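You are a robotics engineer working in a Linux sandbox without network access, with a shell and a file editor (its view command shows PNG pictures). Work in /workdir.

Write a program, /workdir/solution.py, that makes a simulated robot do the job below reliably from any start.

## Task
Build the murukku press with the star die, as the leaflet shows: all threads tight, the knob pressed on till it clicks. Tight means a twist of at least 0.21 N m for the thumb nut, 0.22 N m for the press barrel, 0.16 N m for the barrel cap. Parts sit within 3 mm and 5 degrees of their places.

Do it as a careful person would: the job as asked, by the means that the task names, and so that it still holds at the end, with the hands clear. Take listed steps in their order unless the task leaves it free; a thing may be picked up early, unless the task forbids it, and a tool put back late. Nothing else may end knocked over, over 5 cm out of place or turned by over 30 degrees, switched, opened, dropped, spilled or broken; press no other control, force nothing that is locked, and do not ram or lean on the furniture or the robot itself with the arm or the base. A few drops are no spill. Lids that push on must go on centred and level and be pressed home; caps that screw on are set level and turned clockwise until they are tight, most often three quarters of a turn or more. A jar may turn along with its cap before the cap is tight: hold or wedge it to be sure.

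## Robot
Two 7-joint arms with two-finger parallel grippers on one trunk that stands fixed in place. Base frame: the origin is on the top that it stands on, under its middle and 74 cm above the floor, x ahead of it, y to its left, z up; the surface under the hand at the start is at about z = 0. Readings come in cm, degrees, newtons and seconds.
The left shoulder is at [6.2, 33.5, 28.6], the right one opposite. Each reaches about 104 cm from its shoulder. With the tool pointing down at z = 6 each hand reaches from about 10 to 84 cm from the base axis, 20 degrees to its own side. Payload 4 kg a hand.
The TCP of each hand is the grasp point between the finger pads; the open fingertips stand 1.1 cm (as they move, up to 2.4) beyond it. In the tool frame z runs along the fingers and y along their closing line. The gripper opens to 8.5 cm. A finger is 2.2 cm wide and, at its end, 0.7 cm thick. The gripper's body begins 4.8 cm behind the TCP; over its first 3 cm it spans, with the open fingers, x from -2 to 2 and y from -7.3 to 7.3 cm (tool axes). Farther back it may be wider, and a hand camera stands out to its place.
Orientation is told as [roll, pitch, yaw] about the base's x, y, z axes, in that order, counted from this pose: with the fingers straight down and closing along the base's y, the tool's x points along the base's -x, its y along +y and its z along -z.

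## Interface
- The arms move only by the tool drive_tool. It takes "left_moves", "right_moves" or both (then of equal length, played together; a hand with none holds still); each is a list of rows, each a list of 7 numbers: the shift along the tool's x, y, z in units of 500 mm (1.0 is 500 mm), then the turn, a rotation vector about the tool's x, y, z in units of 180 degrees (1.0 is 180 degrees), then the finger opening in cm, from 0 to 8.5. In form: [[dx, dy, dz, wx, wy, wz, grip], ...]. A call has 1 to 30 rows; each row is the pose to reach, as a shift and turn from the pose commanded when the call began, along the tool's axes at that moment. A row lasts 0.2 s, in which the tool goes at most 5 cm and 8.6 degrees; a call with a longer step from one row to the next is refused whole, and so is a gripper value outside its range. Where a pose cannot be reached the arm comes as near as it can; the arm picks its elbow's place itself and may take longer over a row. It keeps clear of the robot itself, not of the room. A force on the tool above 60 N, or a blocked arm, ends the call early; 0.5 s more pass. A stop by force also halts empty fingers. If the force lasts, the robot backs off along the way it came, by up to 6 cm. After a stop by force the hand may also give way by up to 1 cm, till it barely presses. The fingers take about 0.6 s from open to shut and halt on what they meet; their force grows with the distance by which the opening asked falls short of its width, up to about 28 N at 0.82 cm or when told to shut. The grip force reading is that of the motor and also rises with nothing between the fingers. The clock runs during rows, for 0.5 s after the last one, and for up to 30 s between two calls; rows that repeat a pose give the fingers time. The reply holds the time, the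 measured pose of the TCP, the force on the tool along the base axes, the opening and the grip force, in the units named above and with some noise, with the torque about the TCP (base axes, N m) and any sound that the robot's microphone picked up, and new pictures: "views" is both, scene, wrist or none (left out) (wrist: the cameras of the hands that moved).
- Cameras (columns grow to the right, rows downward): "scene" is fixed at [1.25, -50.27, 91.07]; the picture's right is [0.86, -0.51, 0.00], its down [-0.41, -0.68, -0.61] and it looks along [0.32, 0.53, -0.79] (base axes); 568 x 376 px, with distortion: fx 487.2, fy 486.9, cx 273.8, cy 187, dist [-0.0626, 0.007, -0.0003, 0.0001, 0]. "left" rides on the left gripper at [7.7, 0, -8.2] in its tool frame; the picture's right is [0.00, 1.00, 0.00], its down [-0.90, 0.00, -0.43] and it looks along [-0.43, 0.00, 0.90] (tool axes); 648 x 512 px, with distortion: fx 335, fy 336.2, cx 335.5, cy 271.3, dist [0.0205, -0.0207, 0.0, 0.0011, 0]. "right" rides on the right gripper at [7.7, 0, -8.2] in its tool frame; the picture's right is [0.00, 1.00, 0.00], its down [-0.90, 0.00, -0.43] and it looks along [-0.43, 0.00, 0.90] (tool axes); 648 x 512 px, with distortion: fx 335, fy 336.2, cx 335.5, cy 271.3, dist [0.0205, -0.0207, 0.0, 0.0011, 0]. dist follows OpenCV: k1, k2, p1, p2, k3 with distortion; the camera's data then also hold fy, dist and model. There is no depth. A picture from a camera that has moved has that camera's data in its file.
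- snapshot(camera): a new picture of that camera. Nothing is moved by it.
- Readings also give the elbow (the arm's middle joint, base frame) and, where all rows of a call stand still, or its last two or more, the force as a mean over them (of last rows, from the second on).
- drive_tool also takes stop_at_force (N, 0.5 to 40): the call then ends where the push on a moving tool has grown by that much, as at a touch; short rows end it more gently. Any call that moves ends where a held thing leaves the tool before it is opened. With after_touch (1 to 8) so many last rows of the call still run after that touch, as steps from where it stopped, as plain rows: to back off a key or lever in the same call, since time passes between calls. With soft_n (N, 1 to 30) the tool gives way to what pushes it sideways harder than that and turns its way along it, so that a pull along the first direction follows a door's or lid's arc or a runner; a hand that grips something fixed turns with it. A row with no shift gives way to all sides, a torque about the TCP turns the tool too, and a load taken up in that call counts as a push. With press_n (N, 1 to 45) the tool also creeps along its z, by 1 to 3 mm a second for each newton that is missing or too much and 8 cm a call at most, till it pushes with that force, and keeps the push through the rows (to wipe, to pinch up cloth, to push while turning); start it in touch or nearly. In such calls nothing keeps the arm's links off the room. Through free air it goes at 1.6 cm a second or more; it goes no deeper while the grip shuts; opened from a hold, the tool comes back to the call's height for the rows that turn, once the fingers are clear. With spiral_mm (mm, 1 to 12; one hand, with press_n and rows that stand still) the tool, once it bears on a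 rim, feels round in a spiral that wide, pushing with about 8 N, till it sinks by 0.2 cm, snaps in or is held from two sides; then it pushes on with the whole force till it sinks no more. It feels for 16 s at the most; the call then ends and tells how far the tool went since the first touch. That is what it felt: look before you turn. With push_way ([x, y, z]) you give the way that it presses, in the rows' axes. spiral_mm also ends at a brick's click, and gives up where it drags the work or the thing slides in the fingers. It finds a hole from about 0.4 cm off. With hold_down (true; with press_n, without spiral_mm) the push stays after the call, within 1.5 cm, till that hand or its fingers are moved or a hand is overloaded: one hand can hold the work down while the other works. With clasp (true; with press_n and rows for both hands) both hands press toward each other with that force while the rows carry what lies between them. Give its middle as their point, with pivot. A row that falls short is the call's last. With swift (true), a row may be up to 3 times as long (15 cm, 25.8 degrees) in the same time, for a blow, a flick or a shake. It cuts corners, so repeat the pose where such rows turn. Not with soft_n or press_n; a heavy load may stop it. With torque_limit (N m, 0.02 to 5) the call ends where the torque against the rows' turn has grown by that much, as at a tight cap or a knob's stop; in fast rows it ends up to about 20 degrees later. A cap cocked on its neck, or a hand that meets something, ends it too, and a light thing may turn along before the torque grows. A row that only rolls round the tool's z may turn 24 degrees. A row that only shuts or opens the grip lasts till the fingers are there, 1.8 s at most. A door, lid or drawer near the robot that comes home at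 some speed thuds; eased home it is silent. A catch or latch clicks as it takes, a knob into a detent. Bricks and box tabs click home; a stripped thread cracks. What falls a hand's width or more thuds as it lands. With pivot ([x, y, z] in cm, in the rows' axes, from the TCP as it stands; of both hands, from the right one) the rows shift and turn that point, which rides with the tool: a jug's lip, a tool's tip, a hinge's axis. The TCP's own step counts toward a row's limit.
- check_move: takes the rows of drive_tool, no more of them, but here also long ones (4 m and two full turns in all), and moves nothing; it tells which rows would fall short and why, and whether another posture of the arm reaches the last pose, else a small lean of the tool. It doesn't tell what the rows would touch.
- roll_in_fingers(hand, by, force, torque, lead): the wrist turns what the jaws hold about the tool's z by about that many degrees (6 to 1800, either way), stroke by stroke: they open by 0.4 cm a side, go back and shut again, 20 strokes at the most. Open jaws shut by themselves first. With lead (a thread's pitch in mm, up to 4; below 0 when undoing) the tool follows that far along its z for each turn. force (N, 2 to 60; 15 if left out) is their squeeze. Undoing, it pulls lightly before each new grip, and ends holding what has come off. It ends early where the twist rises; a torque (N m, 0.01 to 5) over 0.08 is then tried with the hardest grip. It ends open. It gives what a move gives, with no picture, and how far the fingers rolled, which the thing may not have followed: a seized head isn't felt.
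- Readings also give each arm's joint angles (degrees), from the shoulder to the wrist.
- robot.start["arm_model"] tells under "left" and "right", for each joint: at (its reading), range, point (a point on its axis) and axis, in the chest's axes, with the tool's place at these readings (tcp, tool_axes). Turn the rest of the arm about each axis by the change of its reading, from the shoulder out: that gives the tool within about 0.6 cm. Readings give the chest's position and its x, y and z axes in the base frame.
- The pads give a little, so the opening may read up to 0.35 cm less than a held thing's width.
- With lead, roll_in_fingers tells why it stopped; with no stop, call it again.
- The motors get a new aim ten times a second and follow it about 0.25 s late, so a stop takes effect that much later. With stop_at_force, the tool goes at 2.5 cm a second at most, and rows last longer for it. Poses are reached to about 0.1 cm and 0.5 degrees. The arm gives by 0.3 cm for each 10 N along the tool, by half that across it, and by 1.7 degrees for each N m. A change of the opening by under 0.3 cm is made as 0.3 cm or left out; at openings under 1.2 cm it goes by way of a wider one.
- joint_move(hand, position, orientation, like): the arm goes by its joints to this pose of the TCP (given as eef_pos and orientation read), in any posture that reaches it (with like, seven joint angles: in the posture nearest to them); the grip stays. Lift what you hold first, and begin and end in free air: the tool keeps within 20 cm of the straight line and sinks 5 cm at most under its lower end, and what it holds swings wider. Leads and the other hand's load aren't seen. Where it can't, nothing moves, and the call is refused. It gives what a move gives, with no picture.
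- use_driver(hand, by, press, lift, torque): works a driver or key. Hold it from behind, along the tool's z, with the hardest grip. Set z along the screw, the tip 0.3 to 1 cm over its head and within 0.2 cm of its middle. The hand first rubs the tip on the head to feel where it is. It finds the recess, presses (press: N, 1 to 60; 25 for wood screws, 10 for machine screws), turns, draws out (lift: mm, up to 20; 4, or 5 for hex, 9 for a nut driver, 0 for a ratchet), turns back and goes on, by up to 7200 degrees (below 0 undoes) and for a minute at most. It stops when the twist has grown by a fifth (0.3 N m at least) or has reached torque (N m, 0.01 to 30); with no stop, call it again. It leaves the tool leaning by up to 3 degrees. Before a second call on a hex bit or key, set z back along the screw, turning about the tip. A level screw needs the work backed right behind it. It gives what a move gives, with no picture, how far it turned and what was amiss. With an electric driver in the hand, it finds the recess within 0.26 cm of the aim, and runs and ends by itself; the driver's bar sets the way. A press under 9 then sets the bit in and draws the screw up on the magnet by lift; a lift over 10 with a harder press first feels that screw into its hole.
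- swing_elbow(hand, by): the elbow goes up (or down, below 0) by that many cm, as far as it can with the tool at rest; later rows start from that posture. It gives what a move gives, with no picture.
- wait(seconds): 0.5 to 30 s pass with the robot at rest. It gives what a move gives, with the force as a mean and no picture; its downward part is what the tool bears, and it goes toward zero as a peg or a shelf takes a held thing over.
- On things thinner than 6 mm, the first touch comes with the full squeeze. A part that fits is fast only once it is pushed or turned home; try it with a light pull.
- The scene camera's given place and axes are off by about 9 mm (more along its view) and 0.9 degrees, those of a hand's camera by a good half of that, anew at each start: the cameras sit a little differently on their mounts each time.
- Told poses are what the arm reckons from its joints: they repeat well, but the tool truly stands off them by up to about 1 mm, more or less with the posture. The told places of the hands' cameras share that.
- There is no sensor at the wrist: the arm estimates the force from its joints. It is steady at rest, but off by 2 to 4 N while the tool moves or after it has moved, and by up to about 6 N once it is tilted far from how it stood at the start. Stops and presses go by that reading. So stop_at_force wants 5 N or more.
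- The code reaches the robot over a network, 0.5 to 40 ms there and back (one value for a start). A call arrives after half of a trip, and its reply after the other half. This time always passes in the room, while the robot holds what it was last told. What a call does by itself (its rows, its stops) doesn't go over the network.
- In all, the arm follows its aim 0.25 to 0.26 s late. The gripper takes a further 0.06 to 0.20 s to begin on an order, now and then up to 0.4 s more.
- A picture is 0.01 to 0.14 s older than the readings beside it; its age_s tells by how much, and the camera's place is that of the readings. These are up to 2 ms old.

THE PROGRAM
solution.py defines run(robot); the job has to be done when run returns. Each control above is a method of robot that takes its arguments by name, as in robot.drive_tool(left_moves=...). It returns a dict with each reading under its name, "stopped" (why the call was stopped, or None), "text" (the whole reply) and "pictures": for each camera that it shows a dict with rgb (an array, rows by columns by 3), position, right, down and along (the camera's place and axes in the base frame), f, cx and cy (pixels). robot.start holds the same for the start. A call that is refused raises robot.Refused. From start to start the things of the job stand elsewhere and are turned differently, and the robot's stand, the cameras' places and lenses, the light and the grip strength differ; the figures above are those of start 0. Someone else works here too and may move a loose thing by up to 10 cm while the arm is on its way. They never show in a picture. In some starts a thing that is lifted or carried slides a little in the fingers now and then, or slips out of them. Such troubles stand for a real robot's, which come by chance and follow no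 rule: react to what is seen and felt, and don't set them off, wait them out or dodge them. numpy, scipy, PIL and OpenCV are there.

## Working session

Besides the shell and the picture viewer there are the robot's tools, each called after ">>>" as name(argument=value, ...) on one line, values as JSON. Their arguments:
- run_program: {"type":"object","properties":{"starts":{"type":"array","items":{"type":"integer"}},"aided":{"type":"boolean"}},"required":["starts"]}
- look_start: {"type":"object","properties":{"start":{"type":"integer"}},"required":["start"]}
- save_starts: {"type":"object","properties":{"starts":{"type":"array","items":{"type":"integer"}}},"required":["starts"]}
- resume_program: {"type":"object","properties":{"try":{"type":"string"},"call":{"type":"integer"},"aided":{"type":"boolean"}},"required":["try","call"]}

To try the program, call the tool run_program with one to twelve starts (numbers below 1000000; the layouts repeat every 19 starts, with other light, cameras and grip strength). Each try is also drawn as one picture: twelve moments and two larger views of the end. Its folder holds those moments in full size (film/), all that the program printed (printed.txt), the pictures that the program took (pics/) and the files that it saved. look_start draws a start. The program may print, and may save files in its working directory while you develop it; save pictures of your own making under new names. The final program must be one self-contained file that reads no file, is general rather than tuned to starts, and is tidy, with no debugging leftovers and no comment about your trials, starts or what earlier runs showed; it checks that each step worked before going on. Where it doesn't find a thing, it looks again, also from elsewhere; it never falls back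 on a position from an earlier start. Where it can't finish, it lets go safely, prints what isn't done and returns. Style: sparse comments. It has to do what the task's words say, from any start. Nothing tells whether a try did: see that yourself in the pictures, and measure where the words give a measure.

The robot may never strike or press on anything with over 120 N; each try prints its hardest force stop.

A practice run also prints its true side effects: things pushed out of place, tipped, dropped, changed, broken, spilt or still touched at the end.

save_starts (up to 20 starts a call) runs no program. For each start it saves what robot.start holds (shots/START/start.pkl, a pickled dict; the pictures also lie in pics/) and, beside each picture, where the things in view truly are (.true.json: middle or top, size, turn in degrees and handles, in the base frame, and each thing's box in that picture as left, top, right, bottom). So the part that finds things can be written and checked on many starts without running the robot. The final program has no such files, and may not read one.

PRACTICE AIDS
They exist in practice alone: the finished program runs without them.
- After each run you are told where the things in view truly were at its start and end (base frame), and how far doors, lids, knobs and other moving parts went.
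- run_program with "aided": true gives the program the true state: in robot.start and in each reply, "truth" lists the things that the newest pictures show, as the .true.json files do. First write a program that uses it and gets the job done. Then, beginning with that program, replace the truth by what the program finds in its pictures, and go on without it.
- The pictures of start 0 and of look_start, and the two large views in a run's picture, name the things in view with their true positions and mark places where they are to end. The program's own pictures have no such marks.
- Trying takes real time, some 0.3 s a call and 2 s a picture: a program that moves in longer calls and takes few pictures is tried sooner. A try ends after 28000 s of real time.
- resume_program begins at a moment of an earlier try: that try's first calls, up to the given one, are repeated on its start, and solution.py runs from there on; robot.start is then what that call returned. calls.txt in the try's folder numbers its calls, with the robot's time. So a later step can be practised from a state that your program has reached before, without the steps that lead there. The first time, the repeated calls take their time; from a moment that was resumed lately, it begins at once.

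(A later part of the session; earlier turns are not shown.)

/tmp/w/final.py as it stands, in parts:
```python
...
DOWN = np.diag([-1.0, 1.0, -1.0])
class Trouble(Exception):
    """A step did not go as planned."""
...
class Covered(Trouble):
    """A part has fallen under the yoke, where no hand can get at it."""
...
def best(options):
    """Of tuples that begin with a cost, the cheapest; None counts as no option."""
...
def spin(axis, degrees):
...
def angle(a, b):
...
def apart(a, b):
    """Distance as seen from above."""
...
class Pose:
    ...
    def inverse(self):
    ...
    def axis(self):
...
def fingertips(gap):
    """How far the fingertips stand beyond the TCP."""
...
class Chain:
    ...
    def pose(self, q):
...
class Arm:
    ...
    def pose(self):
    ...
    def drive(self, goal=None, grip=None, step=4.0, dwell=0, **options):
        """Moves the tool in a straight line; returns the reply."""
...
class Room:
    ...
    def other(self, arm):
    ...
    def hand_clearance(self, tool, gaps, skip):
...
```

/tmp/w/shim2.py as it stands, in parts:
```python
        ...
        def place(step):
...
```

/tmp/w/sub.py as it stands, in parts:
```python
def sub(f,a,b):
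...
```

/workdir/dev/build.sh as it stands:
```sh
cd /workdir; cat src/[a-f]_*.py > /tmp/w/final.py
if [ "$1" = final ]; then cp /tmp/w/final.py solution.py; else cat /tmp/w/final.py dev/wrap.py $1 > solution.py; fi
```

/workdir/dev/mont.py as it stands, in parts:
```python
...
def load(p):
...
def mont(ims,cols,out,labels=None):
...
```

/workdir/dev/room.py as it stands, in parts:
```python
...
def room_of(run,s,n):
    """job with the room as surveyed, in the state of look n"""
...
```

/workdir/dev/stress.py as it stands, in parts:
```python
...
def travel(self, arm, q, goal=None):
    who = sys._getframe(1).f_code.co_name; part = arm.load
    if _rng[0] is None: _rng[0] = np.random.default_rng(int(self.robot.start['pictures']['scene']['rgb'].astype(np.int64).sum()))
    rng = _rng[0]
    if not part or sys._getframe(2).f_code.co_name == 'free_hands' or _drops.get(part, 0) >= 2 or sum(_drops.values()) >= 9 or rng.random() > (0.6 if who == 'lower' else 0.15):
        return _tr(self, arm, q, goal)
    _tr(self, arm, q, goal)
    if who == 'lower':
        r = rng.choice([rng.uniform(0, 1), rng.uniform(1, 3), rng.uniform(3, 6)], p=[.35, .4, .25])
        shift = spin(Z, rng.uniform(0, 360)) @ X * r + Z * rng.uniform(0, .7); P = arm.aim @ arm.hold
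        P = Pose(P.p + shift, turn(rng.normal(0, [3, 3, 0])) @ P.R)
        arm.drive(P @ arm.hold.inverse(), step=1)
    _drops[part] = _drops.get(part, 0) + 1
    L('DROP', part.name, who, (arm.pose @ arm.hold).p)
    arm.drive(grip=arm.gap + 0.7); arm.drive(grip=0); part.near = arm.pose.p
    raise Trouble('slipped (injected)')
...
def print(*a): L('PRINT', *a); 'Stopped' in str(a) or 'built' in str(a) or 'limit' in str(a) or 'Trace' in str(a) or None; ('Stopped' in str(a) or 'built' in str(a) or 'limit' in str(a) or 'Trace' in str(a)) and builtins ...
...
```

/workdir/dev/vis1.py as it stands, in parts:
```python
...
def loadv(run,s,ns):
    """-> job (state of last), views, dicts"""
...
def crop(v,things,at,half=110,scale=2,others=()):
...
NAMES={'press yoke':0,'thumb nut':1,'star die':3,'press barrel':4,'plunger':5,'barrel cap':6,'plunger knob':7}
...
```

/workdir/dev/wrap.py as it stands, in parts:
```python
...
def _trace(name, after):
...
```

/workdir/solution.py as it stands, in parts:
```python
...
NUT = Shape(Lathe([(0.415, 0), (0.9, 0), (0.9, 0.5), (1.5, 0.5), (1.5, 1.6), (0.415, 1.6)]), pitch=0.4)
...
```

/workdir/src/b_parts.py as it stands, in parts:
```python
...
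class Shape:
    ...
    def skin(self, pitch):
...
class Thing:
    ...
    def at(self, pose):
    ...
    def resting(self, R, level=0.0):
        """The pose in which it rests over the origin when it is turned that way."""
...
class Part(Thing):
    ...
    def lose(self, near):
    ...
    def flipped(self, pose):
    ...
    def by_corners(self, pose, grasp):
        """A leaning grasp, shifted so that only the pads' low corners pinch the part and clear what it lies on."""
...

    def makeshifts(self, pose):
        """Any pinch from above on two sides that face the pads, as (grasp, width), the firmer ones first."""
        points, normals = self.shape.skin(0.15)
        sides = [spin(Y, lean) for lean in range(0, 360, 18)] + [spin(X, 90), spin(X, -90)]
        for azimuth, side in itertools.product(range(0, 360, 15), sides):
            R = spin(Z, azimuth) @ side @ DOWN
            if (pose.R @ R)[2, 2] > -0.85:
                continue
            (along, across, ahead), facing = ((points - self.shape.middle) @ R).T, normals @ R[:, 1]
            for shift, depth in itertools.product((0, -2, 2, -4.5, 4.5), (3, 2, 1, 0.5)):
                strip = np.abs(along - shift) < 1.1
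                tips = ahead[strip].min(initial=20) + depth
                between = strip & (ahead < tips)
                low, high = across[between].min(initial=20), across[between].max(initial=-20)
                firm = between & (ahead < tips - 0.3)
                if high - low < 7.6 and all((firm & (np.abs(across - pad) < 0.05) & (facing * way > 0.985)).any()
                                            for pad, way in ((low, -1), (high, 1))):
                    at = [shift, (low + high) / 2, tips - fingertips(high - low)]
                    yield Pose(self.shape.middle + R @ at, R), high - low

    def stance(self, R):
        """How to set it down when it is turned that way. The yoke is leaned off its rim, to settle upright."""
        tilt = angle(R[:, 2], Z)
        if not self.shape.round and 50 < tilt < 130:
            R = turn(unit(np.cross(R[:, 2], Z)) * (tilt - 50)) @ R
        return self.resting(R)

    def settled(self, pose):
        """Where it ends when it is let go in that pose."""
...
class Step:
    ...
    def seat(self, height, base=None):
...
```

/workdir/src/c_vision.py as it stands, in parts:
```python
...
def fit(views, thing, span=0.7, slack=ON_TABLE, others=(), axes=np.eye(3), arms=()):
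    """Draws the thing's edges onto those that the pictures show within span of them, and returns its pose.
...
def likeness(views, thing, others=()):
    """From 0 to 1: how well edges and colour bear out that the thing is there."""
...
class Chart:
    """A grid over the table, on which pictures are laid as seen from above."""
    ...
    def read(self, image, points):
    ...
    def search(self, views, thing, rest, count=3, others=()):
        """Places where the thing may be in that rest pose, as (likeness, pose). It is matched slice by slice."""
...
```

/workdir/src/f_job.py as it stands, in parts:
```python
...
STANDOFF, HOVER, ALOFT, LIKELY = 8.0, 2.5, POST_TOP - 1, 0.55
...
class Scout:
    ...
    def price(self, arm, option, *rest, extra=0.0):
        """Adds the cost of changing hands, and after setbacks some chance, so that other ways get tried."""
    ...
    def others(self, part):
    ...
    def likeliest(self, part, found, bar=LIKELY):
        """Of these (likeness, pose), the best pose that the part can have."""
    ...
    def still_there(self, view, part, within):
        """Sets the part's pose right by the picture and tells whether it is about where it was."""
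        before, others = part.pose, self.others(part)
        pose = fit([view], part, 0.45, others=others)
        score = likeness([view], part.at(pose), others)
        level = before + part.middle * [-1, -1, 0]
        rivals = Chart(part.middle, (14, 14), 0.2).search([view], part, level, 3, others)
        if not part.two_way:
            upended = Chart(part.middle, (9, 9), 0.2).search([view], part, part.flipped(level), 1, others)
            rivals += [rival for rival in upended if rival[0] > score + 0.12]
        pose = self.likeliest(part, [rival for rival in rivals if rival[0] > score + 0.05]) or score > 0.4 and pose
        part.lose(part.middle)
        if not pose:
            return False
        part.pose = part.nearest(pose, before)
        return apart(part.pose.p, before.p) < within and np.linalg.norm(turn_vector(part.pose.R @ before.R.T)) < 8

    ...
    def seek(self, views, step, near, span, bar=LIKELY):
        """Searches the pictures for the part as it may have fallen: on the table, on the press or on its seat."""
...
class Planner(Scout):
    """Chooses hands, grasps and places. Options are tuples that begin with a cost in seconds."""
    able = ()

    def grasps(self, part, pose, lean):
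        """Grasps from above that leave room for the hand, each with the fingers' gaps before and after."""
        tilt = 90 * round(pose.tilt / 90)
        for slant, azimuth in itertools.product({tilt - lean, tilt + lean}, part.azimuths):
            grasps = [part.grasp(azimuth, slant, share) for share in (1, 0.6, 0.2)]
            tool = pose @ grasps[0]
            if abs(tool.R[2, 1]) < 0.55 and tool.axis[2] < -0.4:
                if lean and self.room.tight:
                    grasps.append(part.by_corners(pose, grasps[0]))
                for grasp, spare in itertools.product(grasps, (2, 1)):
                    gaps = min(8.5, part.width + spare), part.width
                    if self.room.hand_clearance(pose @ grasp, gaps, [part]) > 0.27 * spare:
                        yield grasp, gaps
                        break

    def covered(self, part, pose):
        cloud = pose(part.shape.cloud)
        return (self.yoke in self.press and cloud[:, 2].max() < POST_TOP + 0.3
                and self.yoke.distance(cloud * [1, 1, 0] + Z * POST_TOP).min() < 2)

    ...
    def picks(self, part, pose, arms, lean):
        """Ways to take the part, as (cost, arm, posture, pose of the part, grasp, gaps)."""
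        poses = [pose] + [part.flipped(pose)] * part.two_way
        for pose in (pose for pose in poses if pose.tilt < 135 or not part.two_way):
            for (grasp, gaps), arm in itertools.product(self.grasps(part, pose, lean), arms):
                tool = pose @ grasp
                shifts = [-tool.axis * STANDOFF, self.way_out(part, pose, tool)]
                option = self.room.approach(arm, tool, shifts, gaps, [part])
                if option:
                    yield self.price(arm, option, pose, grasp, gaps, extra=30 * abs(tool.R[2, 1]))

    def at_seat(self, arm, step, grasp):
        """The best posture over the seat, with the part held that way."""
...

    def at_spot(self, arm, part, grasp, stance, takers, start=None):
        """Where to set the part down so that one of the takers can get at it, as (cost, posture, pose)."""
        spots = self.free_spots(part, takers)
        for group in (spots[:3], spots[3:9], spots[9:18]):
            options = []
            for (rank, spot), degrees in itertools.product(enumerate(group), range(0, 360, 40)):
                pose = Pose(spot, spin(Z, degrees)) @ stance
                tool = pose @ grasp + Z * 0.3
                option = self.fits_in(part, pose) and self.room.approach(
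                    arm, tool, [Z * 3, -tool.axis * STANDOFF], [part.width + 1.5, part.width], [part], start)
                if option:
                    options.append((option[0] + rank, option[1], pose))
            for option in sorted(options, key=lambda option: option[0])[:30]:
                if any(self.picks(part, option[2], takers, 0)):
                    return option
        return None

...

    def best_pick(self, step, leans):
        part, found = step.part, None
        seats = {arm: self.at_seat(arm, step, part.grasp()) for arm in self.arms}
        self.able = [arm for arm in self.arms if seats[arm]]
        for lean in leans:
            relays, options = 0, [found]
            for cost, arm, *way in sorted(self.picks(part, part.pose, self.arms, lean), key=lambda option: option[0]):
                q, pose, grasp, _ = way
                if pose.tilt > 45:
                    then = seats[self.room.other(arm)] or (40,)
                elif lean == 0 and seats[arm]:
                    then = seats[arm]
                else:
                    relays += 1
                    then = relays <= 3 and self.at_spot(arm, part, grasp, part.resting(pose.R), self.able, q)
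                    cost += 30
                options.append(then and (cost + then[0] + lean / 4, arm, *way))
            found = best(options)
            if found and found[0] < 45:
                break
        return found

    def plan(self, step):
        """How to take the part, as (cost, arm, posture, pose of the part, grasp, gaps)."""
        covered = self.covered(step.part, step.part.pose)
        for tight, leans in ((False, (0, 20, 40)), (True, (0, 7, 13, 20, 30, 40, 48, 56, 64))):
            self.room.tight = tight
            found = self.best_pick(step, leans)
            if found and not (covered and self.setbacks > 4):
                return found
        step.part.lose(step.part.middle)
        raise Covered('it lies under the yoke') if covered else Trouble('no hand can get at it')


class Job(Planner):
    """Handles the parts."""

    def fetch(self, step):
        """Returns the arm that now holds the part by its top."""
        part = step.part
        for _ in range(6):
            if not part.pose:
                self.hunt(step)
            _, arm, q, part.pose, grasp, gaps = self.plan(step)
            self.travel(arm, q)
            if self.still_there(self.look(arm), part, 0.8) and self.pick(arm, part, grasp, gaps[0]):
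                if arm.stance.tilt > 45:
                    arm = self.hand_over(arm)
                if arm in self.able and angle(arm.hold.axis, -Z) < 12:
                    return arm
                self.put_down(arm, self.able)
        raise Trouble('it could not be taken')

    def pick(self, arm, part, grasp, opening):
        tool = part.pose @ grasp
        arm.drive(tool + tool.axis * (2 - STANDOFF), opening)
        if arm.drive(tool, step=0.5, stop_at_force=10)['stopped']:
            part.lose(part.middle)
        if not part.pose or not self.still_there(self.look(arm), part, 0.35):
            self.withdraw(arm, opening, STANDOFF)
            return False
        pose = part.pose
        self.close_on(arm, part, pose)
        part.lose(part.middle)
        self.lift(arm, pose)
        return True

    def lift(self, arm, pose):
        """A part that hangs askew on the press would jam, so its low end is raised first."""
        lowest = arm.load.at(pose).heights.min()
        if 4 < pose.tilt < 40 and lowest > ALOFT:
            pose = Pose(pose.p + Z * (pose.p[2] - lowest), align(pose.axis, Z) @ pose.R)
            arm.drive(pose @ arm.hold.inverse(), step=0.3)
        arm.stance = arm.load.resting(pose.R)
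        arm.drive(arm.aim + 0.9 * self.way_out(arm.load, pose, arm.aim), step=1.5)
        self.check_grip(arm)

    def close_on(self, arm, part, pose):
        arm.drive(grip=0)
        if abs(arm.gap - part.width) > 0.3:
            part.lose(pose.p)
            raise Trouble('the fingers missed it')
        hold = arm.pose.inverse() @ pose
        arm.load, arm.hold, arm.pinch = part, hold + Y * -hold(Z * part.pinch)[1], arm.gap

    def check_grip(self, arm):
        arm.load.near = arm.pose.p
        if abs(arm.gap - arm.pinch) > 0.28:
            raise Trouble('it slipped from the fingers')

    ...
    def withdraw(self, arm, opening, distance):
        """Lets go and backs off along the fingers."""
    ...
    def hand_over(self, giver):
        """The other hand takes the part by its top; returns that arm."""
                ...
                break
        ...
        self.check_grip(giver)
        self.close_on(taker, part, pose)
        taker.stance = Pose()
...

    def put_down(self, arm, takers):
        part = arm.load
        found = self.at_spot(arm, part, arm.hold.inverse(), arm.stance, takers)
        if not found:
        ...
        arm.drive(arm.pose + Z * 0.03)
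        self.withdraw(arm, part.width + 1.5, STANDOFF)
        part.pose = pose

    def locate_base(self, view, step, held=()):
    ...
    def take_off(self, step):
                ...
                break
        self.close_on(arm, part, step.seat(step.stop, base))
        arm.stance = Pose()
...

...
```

```bash
cd /workdir; cat > /tmp/w/e.py <<'E'
exec(open('/workdir/dev/sub.py').read())
B,F='src/b_parts.py','src/f_job.py'
between(F,"        level = before + part.middle * [-1, -1, 0]\n","        pose = self.likeliest(part, [rival for","""        rivals = Chart(part.middle, (14, 14), 0.2).search([view], part, before + part.middle * [-1, -1, 0], 3, others)
        if not part.two_way:
            # Undersides have faint edges, so they get the benefit of the doubt.
            upended = fit([view], part.at(part.flipped(pose)), 0.45, others=others)
            rivals.append((likeness([view], part.at(upended), others) + (0.15 if pose.tilt < 45 else -0.06), upended))
""")
between(F,"    def grasps(self, part, pose, lean):","    def covered(","""    def grasps(self, part, pose, lean):
        \"\"\"Grasps from above that leave room for the hand, each with the fingers' gaps before and after.

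        With no lean given, they are makeshift ones, which only serve to move the part to a free place.
        \"\"\"
        groups = part.makeshifts(pose) if lean is None else part.pinches(pose, lean, self.room.tight)
        for group in groups:
            for (grasp, width), spare in itertools.product(group, (2, 1)):
                gaps = min(8.5, width + spare), width
                if self.room.hand_clearance(pose @ grasp, gaps, [part]) > 0.27 * spare:
                    yield grasp, gaps
                    break

""")
between(B,"    def makeshifts(self, pose):","    def stance(","""    def pinches(self, pose, lean, tight):
        \"\"\"For each way of holding the hand, a list of (grasp, width), the deepest first.\"\"\"
        tilt = 90 * round(pose.tilt / 90)
        for slant, azimuth in itertools.product({tilt - lean, tilt + lean}, self.azimuths):
            grasps = [self.grasp(azimuth, slant, share) for share in (1, 0.6, 0.2)]
            tool = pose @ grasps[0]
            if abs(tool.R[2, 1]) < 0.55 and tool.axis[2] < -0.4:
                if lean and tight:
                    grasps.append(self.by_corners(pose, grasps[0]))
                yield [(grasp, self.width) for grasp in grasps]

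    def makeshifts(self, pose):
        \"\"\"The same for pinches on any two sides that face the pads.\"\"\"
        points, normals = self.shape.skin(0.15)
        sides = [spin(Y, lean) for lean in range(0, 360, 18)] + [spin(X, 90), spin(X, -90)]
        turns = [spin(Z, azimuth) @ side @ DOWN for azimuth in range(0, 360, 15) for side in sides]
        for R, shift in itertools.product([R for R in turns if (pose.R @ R)[2, 2] < -0.85], (0, -2, 2, -4.5, 4.5)):
            (along, across, ahead), facing = ((points - self.shape.middle) @ R).T, normals @ R[:, 1]
            strip, group = np.abs(along - shift) < 1.1, []
            for tips in ahead[strip].min() + np.array([3, 2, 1, 0.5]) if strip.any() else ():
                between, firm = across[strip & (ahead < tips)], strip & (ahead < tips - 0.3)
                width, middle = np.ptp(between), (between.min() + between.max()) / 2
                touched = firm & (np.abs(across - middle) > width / 2 - 0.05)
                if width < 7.6 and facing[touched].min(initial=0) < -0.985 and facing[touched].max() > 0.985:
                    group.append((Pose(self.shape.middle + R @ [shift, middle, tips - fingertips(width)], R), width))
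            yield group

""")
sub(F,"""    able = ()
""","""    able, makeshift = (), False
""")
sub(F,"""                    yield self.price(arm, option, pose, grasp, gaps, extra=30 * abs(tool.R[2, 1]))
""","""                    off_middle = (lean is None) * apart(tool(Z * 1.5), pose(part.shape.middle))
                    yield self.price(arm, option, pose, grasp, gaps, extra=30 * abs(tool.R[2, 1]) + 6 * off_middle)
""")
sub(F,"def at_spot(self, arm, part, grasp, stance, takers, start=None):","def at_spot(self, arm, part, grasp, width, stance, takers, start=None):")
sub(F,"[part.width + 1.5, part.width], [part], start)","[width + 1.5, width], [part], start)")
sub(F,"self.picks(part, option[2], takers, 0)","self.picks(part, part.settled(option[2]), takers, 0)")
between(F,"    def best_pick(self, step, leans):","class Job(","""    def best_pick(self, step, leans):
        part, found = step.part, None
        seats = {arm: self.at_seat(arm, step, part.grasp()) for arm in self.arms}
        self.able = [arm for arm in self.arms if seats[arm] or self.makeshift]
        for lean in leans:
            relays, options = 0, [found]
            for cost, arm, *way in sorted(self.picks(part, part.pose, self.arms, lean), key=lambda option: option[0]):
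                q, pose, grasp, (_, width) = way
                if pose.tilt > 45 and not self.makeshift:
                    then = seats[self.room.other(arm)] or (40,)
                elif lean == 0 and seats[arm]:
                    then = seats[arm]
                else:
                    relays += 1
                    then = relays <= 3 and self.at_spot(arm, part, grasp, width, part.stance(pose.R), self.able, q)
                    cost += 30
                options.append(then and (cost + then[0] + (lean or 0) / 4, arm, *way))
            found = best(options)
            if found and found[0] < 45:
                break
        return found

    def plan(self, step):
        \"\"\"How to take the part, as (cost, arm, posture, pose of the part, grasp, gaps).\"\"\"
        covered = self.covered(step.part, step.part.pose)
        for tight, leans in ((False, (0, 20, 40)), (True, (0, 7, 13, 20, 30, 40, 48, 56, 64)), (True, [None])):
            self.room.tight, self.makeshift = tight, None in leans
            found = self.best_pick(step, leans)
            if found and not (covered and self.setbacks > 4):
                return found
        step.part.lose(step.part.middle)
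        raise Covered('it lies under the yoke') if covered else Trouble('no hand can get at it')


""")
sub(F,"""self.pick(arm, part, grasp, gaps[0]):
                if arm.stance.tilt > 45:
                    arm = self.hand_over(arm)
                if arm in self.able and angle(arm.hold.axis, -Z) < 12:
                    return arm
""","""self.pick(arm, part, grasp, *gaps):
                if arm.stance.tilt > 45 and not self.makeshift:
                    arm = self.hand_over(arm)
                if arm in self.able and angle(arm.hold.axis, -Z) < 12 and not self.makeshift:
                    return arm
""")
sub(F,"def pick(self, arm, part, grasp, opening):","def pick(self, arm, part, grasp, opening, width):")
sub(F,"""        self.close_on(arm, part, pose)
        part.lose(part.middle)
""","""        self.close_on(arm, part, pose, grasp, width)
        part.lose(part.middle)
""")
sub(F,"arm.stance = arm.load.resting(pose.R)","arm.stance = arm.load.stance(pose.R)")
between(F,"    def close_on(","    def check_grip(","""    def close_on(self, arm, part, pose, grasp, width):
        arm.drive(grip=0)
        if abs(arm.gap - width) > 0.3:
            part.lose(pose.p)
            raise Trouble('the fingers missed it')
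        hold = arm.pose.inverse() @ pose
        arm.load, arm.hold, arm.pinch = part, hold + Y * -hold(grasp(Z * 1.5))[1], arm.gap

""")
sub(F,"self.close_on(taker, part, pose)","self.close_on(taker, part, pose, grasp, part.width)")
sub(F,"self.close_on(arm, part, step.seat(step.stop, base))","self.close_on(arm, part, step.seat(step.stop, base), part.grasp(), part.width)")
sub(F,"self.at_spot(arm, part, arm.hold.inverse(), arm.stance, takers)","self.at_spot(arm, part, arm.hold.inverse(), arm.pinch, arm.stance, takers)")
sub(F,"""        self.withdraw(arm, part.width + 1.5, STANDOFF)
        part.pose = pose
""","""        self.withdraw(arm, arm.pinch + 1.5, STANDOFF)
        part.pose = part.settled(pose)
""")
E
python3 /tmp/w/e.py; export OMP_NUM_THREADS=1 OPENBLAS_NUM_THREADS=1; cat > dev/plan1.py <<'E'
"""python3 dev/plan1.py RUN START:LASTLOOK ...: seek replay, then the plan"""
exec(open('/workdir/dev/room.py').read())
from multiprocessing import Pool
def one(a):
    s,n=map(int,a.split(':')); run=int(sys.argv[1]); k,vs,ds=loadv(run,s,[n-2,n-1,n]); i=ds[0]['step']
    f=f'/tmp/w/seek_{run}_{s}_{n}.pkl'
    if not os.path.exists(f):
        k.seek(vs,k.steps[i],np.mean([v.tool.p for v in vs],0),25); pickle.dump([p.pose and (p.pose.p,p.pose.R) for p in k.parts],open(f,'wb'))
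    j=room_of(run,s,n)
    for p,x in zip(j.parts,pickle.load(open(f,'rb'))): p.pose=x and Pose(*x)
    step=j.steps[i]; part=step.part; t=time.time(); P=part.pose
    try: c,arm,q,pose,grasp,gaps=j.plan(step)
    except Trouble as e: return f'{a} {part.name} {e} {time.time()-t:.0f}s'
    tool=pose@grasp
    return f'{a} {part.name} at {part.middle} tilt {P.tilt:.0f} makeshift {j.makeshift} tight {j.room.tight} cost {c:.0f} {arm.side} tips {tool(Z*fingertips(gaps[1]))} axis {tool.axis} close {tool.R[:,1]} gaps {np.array(gaps)} {time.time()-t:.0f}s'
with Pool(2) as P: print('\n'.join(P.map(one,sys.argv[2:],1)))
E
python3 dev/plan1.py 42 116:17 119:22 118:52 122:135 125:82 126:36 127:22
```

```text
116:17 yoke at [43.16 16.18  4.66] tilt 92 makeshift True tight True cost 47 left tips [43.18 16.14  5.56] axis [-0.02  0.04 -1.  ] close [ 0.97 -0.25 -0.03] gaps [4.1 2.1] 5s
119:22 yoke at [ 42.9 -14.1   4.5] tilt 90 makeshift True tight True cost 49 right tips [ 42.9 -14.1   5.4] axis [ 0.  0. -1.] close [-0.91 -0.42 -0.  ] gaps [4.1 2.1] 7s
118:52 barrel at [ 47.19 -15.36   2.45] tilt 90 makeshift False tight False cost 39 left tips [ 47.13 -15.45   2.35] axis [-0.31 -0.6  -0.74] close [-0.95  0.17  0.26] gaps [5.84 4.84] 4s
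122:135 barrel at [48.55  3.07  2.46] tilt 90 makeshift True tight True cost 41 left tips [48.43  3.05  2.91] axis [ 0.25  0.05 -0.97] close [-0.18  0.98  0.  ] gaps [8.5 7.5] 12s
125:82 plunger at [35.23 -9.46 18.75] tilt 47 makeshift False tight False cost 19 right tips [35.96 -9.43 16.87] axis [-0.64  0.25 -0.73] close [0.25 0.96 0.11] gaps [3.2 1.2] 1s
126:36 yoke at [30.59 -4.68  1.05] tilt 180 makeshift True tight True cost 42 left tips [30.59 -4.68  1.6 ] axis [-0.  0. -1.] close [-0.53  0.85  0.  ] gaps [7.8 5.8] 4s
127:22 yoke at [47.32 -8.55  1.05] tilt 180 makeshift True tight True cost 43 right tips [47.44 -8.63  1.48] axis [-0.26  0.17 -0.95] close [-0.56 -0.83 -0.  ] gaps [7.8 5.8] 5s
```

```bash
cd /workdir; for s in 123 124 117 120; do echo "=== $s"; python3 dev/story.py 42 $s | cut -c1-700; done; export OMP_NUM_THREADS=1 OPENBLAS_NUM_THREADS=1; cat > /tmp/w/a.py <<'E'
exec(open('/workdir/dev/vis1.py').read())
j,vs,ds=loadv(42,121,[81,82,83,84]); p=j.parts[2]; print(p.middle)
ims=[crop(v,[p],p.middle,80,2,j.others(p)) for v in vs]
mont(ims,4,'my/a.jpg')
E
python3 /tmp/w/a.py
```

```text
=== 123

DROP yoke lower [27.08 20.21 11.37] | v20 seek True [17.1 18.99 1.05] 0 0.8 T[([17.2, 19.0, 1.1], 0)] | 
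DROP yoke lower [29.38 19.82 11.58] | v25 seek True [35.66 21.11 2.01] 159 0.81 T[([35.7, 21.1, 2.1], 158)] | 
DROP thumb nut lower [28.33 13.73 11.39] | v35 seek no T[([28.1, 36.6, 0.8], 0), ([-112.1, -23.7, -72.5], 90)] | v41 seek no | thumb nut: it is not to be seen | v44 seek no | v50 seek no | thumb nut: it is not to be seen | v53 seek no | v59 seek no | thumb nut: it is not to be seen | v62 seek no | v68 seek no | thumb nut: it is not to be seen | v71 seek no | v77 seek no | thumb nut: it is not to be seen | v80 seek no | v86 seek no | thumb nut: it is not to be seen | v89 seek no | v95 seek no | thumb nut: it is not to be seen | v98 seek no | v104 seek no | thumb nut: it is not to be seen | Stopped: the thumb nut could not be handled. Not fitte
=== 124
v14 not there | 
DROP thumb nut lower [ 35.05 -20.03 11.89] | v27 seek True [ 39.75 -20.74 1.38] 73 0.67 T[([40.0, -20.9, 1.6], 130), ([34.0, -8.0, 8.9], 0)] | v28 not there | 
DROP thumb nut lower [ 34.02 -21.67 11.49] | v34 seek True [33.98 -7.97 9.53] 178 0.63 T[([5.9, -1.6, 1.5], 90), ([34.0, -8.0, 8.9], 0)] | v35 not there | thumb nut: the fingers missed it | v40 seek no | v46 seek True [34. -8.12 9.42] 26 0.7 | v48 not there | thumb nut: it slipped from the fingers | v53 seek True [33.89 -7.89 9.77] 162 0.6 | v55 not there | v58 seek no | v64 seek no | thumb nut: it is not to be seen | v67 seek no | v73 seek no | thumb nut: it is not to be seen | v76 seek no | v82 seek no | thumb nut: it is not to be seen | v85 seek True [33.97 -7.87 9.74] 163 0.6 | v86 not there | v89 seek True [34.04 -7.91 9.57] 172 0.62 | v90 not there | thumb nut: it slipped from the fing
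=== 117
v22 not there | 
DROP thumb nut lower [ 40.14 -16.59 11.83] | v27 seek True [ 56.95 -18.1 0.8 ] 180 0.85 T[([39.0, -3.0, 8.9], 0), ([36.1, 12.0, 0.8], 0)] | 
DROP thumb nut lower [ 39.01 -17.72 11.91] | v33 seek True [ 37.84 -24.89 1.15] 10 0.91 T[([39.0, -3.0, 8.9], 0), ([37.8, -24.7, 0.8], 0)] | 
DROP star die lower [39.65 -9.66 11.18] | v42 seek True [ 38.94 -10.07 8.33] 1 0.76 T[([39.0, -9.9, 7.4], 180)] | 
DROP barrel lower [ 41.47 -11.11 11.17] | v51 seek True [ 47.99 -27.42 3.75] 0 0.84 T[([47.9, -27.4, 3.8], 180)] | 
DROP barrel lower [ 38.17 -10.24 11.12] | v55 not there | v58 seek True [30.7 6.65 2.45] 90 0.87 T[([30.7, 6.6, 2.4], 90)] | 
DROP plunger lower [ 37.48 -12.78 17.93] | v68 seek True [ 36.16 -24.62 1.28] 99 0.66 T[([36.2, -24.5, 1.3], 99)] | 
DROP plunger hand_over [ 45. -25.73 3.67] | v73 seek True [ 44.28 -34.03 1.29] 99 0.64 T[([43.9, -34.0, 1.3], 99)] | 
DROP cap lower [38.28 -9.48 22.53] | v83 seek True [ 15.22 -10.94 1.08] 180 0.82 T[([15.2, -10.9, 1.1], 180)] | 
DROP cap hand_over [ 27.06 -18.92 8.03] | v88 seek True [ 26.52 -24.19 1.08] 180 0.77 T[([26.7, -24.1, 1.1], 180)] | cap: it meets no thread | The press is built.
=== 120

DROP yoke lower [42.29 -8.77 11.92] | v17 seek True [43.02 -8.63 2.66] 0 0.84 T[([43.1, -8.6, 2.7], 0)] | 
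DROP thumb nut lower [ 38.1 -18.71 11.9 ] | v26 seek True [ 35.05 -25.65 0.8 ] 0 0.88 T[([54.7, -1.2, 0.8], 0), ([35.1, -25.7, 0.8], 0)] | 
DROP thumb nut lower [ 37. -16.33 11.9 ] | v31 seek True [ 32.21 -16.51 0.8 ] 0 0.89 | v33 not there | 
DROP thumb nut lower [39.72 -2.37 11.81] | v43 seek True [47.09 11.63 0.8 ] 0 0.88 T[([47.1, 11.5, 0.8], 0), ([39.0, -17.0, 8.9], 0)] | 
DROP barrel lower [39.1 -9.45 11.09] | v59 not there | 
DROP barrel lower [41.64 -7.29 11.13] | 
DROP plunger lower [39.05 -9.96 17.87] | v71 seek True [38.92 -9.92 13.65] 0 0.74 T[([39.0, -10.0, 13.7], 0)] | 
DROP cap lower [ 38.45 -15.21 22.81] | v76 seek True [ 35.9 -25.05 1.08] 0 0.79 T[([35.9, -25.1, 1.1], 0)] | 
DROP knob lower [38.91 -9.96 22.92] | v85 seek True [39. -9.9 20.63] 0 0.89 T[([38.9, -10.0, 20.5], 0)] | The press is built.
[44.26 -1.08  3.09]
```

View /workdir/my/a.jpg

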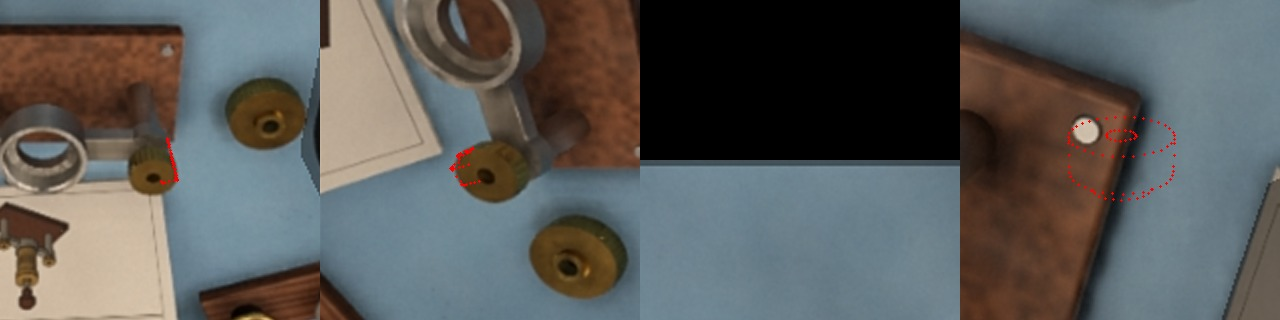

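```bash
cd /workdir; cat >> dev/stress.py <<'E'
_ls = leaflet_steps
def leaflet_steps(stand):
    steps = _ls(stand)
    for s in steps[1:3]: s.home = 8.04
    return steps
E
sed -i 's/sum(_drops.values()) >= 9/sum(_drops.values()) >= 12/' dev/stress.py
cat >> dev/wrap.py <<'E'
_trace('plan', lambda s, r, st: (round(r[0]), r[1].side, 'makeshift' * s.makeshift, 'tight' * s.room.tight, (r[3] @ r[4]).axis, np.array(r[5])))
E
bash dev/build.sh dev/stress.py; python3 -c "import ast;ast.parse(open('solution.py').read())"; rm -rf /tmp/w/src_043; cp -r src /tmp/w/src_043; export OMP_NUM_THREADS=1 OPENBLAS_NUM_THREADS=1; cat dev/ev_all.py | head -40
```

```text
"""replays check_hold / still_there on all logged looks: [SRC=dir] python3 dev/ev_all.py out.pkl runs.."""
exec(open('/workdir/dev/vis1.py').read())
import re
from multiprocessing import Pool
cases=[]
for f in sorted(sum([glob.glob(f'/workdir/runs/{r}_start*/log.txt') for r in sys.argv[2:]],[])):
    for l in open(f):
        m=re.match(r'look (\d+) (lower|hand_over|put_down|fetch|pick)',l)
        if m: cases.append((int(f[14:17]),int(f[23:-8]),int(m[1]),m[2]))
def one(c):
    run,s,n,who=c; j,vs,ds=loadv(run,s,n); v=vs[0]; arm=v.arm; k=ds[0]['step']; p=j.parts[k]
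    tr=[(np.array(t['centre']),t['tilt']) for t in ds[0]['truth'] or [] if NAMES.get(t['name'])==(1 if k==2 else k)]
    if not tr: return None
    if who in('fetch','pick'):
        j.still_there(v,p,0.8); pose=p.pose; sc=likeness([v],p,j.others(p)) if pose else 0
    else:
        sc=j.check_hold(arm,v); pose=v.tool@arm.hold
    if not pose: return c,p.name,None,0,0
    m=pose(p.shape.middle); t,tilt=min(tr,key=lambda t:np.linalg.norm(t[0]-m))
    return c,p.name,(m-t)@v.tool.R,min(abs(pose.tilt-tilt),abs(180-pose.tilt-tilt)),sc
with Pool(2) as P: R=[r for r in P.map(one,cases,4) if r]
pickle.dump(R,open(sys.argv[1],'wb'))
for key in sorted({(r[1],r[0][3]) for r in R}):
    g=[r for r in R if (r[1],r[0][3])==key]; ok=[r for r in g if r[2] is not None]; E=np.array([r[2] for r in ok]); sc=np.array([r[4] for r in ok])
    print(f'{key[0]:10}{key[1]:10}{len(g):4} lost {len(g)-len(ok)} mean',E.mean(0),'sd',E.std(0),'max',np.abs(E).max(0),f'tilt {np.mean([r[3] for r in ok]):.1f}/{np.max([r[3] for r in ok]):.1f} score {sc.mean():.2f} min {sc.min():.2f}')
```

```bash
cd /workdir; export OMP_NUM_THREADS=1 OPENBLAS_NUM_THREADS=1; cat > dev/ev_flip.py <<'E'
"""still_there on logged looks: reports where the result's tilt differs from the truth"""
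exec(open('/workdir/dev/vis1.py').read())
import re
from multiprocessing import Pool
cases=[]
for f in sorted(sum([glob.glob(f'/workdir/runs/{r}_start*/log.txt') for r in sys.argv[1:]],[])):
    for l in open(f):
        m=re.match(r'look (\d+) (fetch|pick)',l)
        if m: cases.append((int(f[14:17]),int(f[23:-8]),int(m[1]),m[2]))
def one(c):
    run,s,n,who=c; j,vs,ds=loadv(run,s,n); v=vs[0]; k=ds[0]['step']; p=j.parts[k]; was=round(p.pose.tilt)
    tr=[(np.array(t['centre']),t['tilt']) for t in ds[0]['truth'] or [] if NAMES.get(t['name'])==(1 if k==2 else k) and apart(t['centre'],p.middle)<1]
    if not tr or p.two_way: return None
    r=j.still_there(v,p,0.8)
    if not p.pose or abs(p.pose.tilt-tr[0][1])>20: return f'{c} {p.name} was {was} -> {r} {p.pose and round(p.pose.tilt)} truth {tr[0]}'
    return ''
with Pool(2) as P: R=P.map(one,cases,4)
print(sum(r is not None for r in R),'cases'); print('\n'.join(filter(None,R)))
E
python3 dev/ev_flip.py 015 021 024 028 033 042
```

```text
1068 cases
(24, 69, 41, 'fetch') yoke was 169 -> True 169 truth (array([ 37.5, -10.2,   6.2]), 10)
(24, 69, 42, 'pick') yoke was 169 -> False None truth (array([ 37.5, -10.2,   6.2]), 10)
(24, 69, 46, 'fetch') yoke was 9 -> False 171 truth (array([ 37.5, -10.2,   6.2]), 10)
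(24, 69, 47, 'pick') yoke was 9 -> False None truth (array([ 37.5, -10.2,   6.2]), 10)
(42, 121, 65, 'fetch') thumb nut was 29 -> True 29 truth (array([39. , -3. ,  8.9]), 0)
(42, 121, 66, 'pick') thumb nut was 29 -> False None truth (array([39. , -3. ,  8.9]), 0)
(42, 122, 21, 'fetch') yoke was 162 -> False None truth (array([ 45.6, -39.8,   1.1]), 180)
(42, 124, 28, 'fetch') thumb nut was 73 -> False 73 truth (array([ 40. , -20.9,   1.6]), 130)
(42, 124, 29, 'fetch') thumb nut was 73 -> True 73 truth (array([ 40. , -20.9,   1.6]), 130)
(42, 124, 30, 'pick') thumb nut was 73 -> True 73 truth (array([ 40. , -20.9,   1.6]), 130)
(42, 124, 37, 'pick') thumb nut was 2 -> False 178 truth (array([34. , -8. ,  8.9]), 0)
(42, 124, 47, 'fetch') thumb nut was 26 -> True 26 truth (array([34. , -8. ,  8.9]), 0)
(42, 124, 48, 'pick') thumb nut was 26 -> True 26 truth (array([34. , -8. ,  8.9]), 0)
(42, 124, 49, 'fetch') thumb nut was 26 -> False 154 truth (array([34. , -8. ,  8.9]), 0)
(42, 124, 50, 'pick') thumb nut was 26 -> True 26 truth (array([34. , -8. ,  8.9]), 0)
(42, 124, 54, 'fetch') thumb nut was 162 -> True 162 truth (array([34. , -8. ,  8.9]), 0)
(42, 124, 55, 'pick') thumb nut was 162 -> False None truth (array([34. , -8. ,  8.9]), 0)
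(42, 124, 86, 'fetch') thumb nut was 163 -> False None truth (array([34. , -8. ,  8.9]), 0)
```

```bash
cd /workdir; cat > /tmp/w/e.py <<'E'
exec(open('/workdir/dev/sub.py').read())
F='src/f_job.py'
between(F,"            # Undersides have faint edges","        pose = self.likeliest(part, [rival for","""            # The collar of an upturned nut has faint edges, so it gets the benefit of the doubt.
            favour = 0.15 if part.shape is NUT and pose.tilt < 45 else -0.06
            upended = fit([view], part.at(part.flipped(pose)), 0.45, others=others)
            rivals.append((likeness([view], part.at(upended), others) + favour, upended))
""")
E
python3 /tmp/w/e.py; bash dev/build.sh dev/stress.py; python3 -c "import ast;ast.parse(open('solution.py').read())"; rm -rf /tmp/w/src_043; cp -r src /tmp/w/src_043
```

```text
(no output)
```

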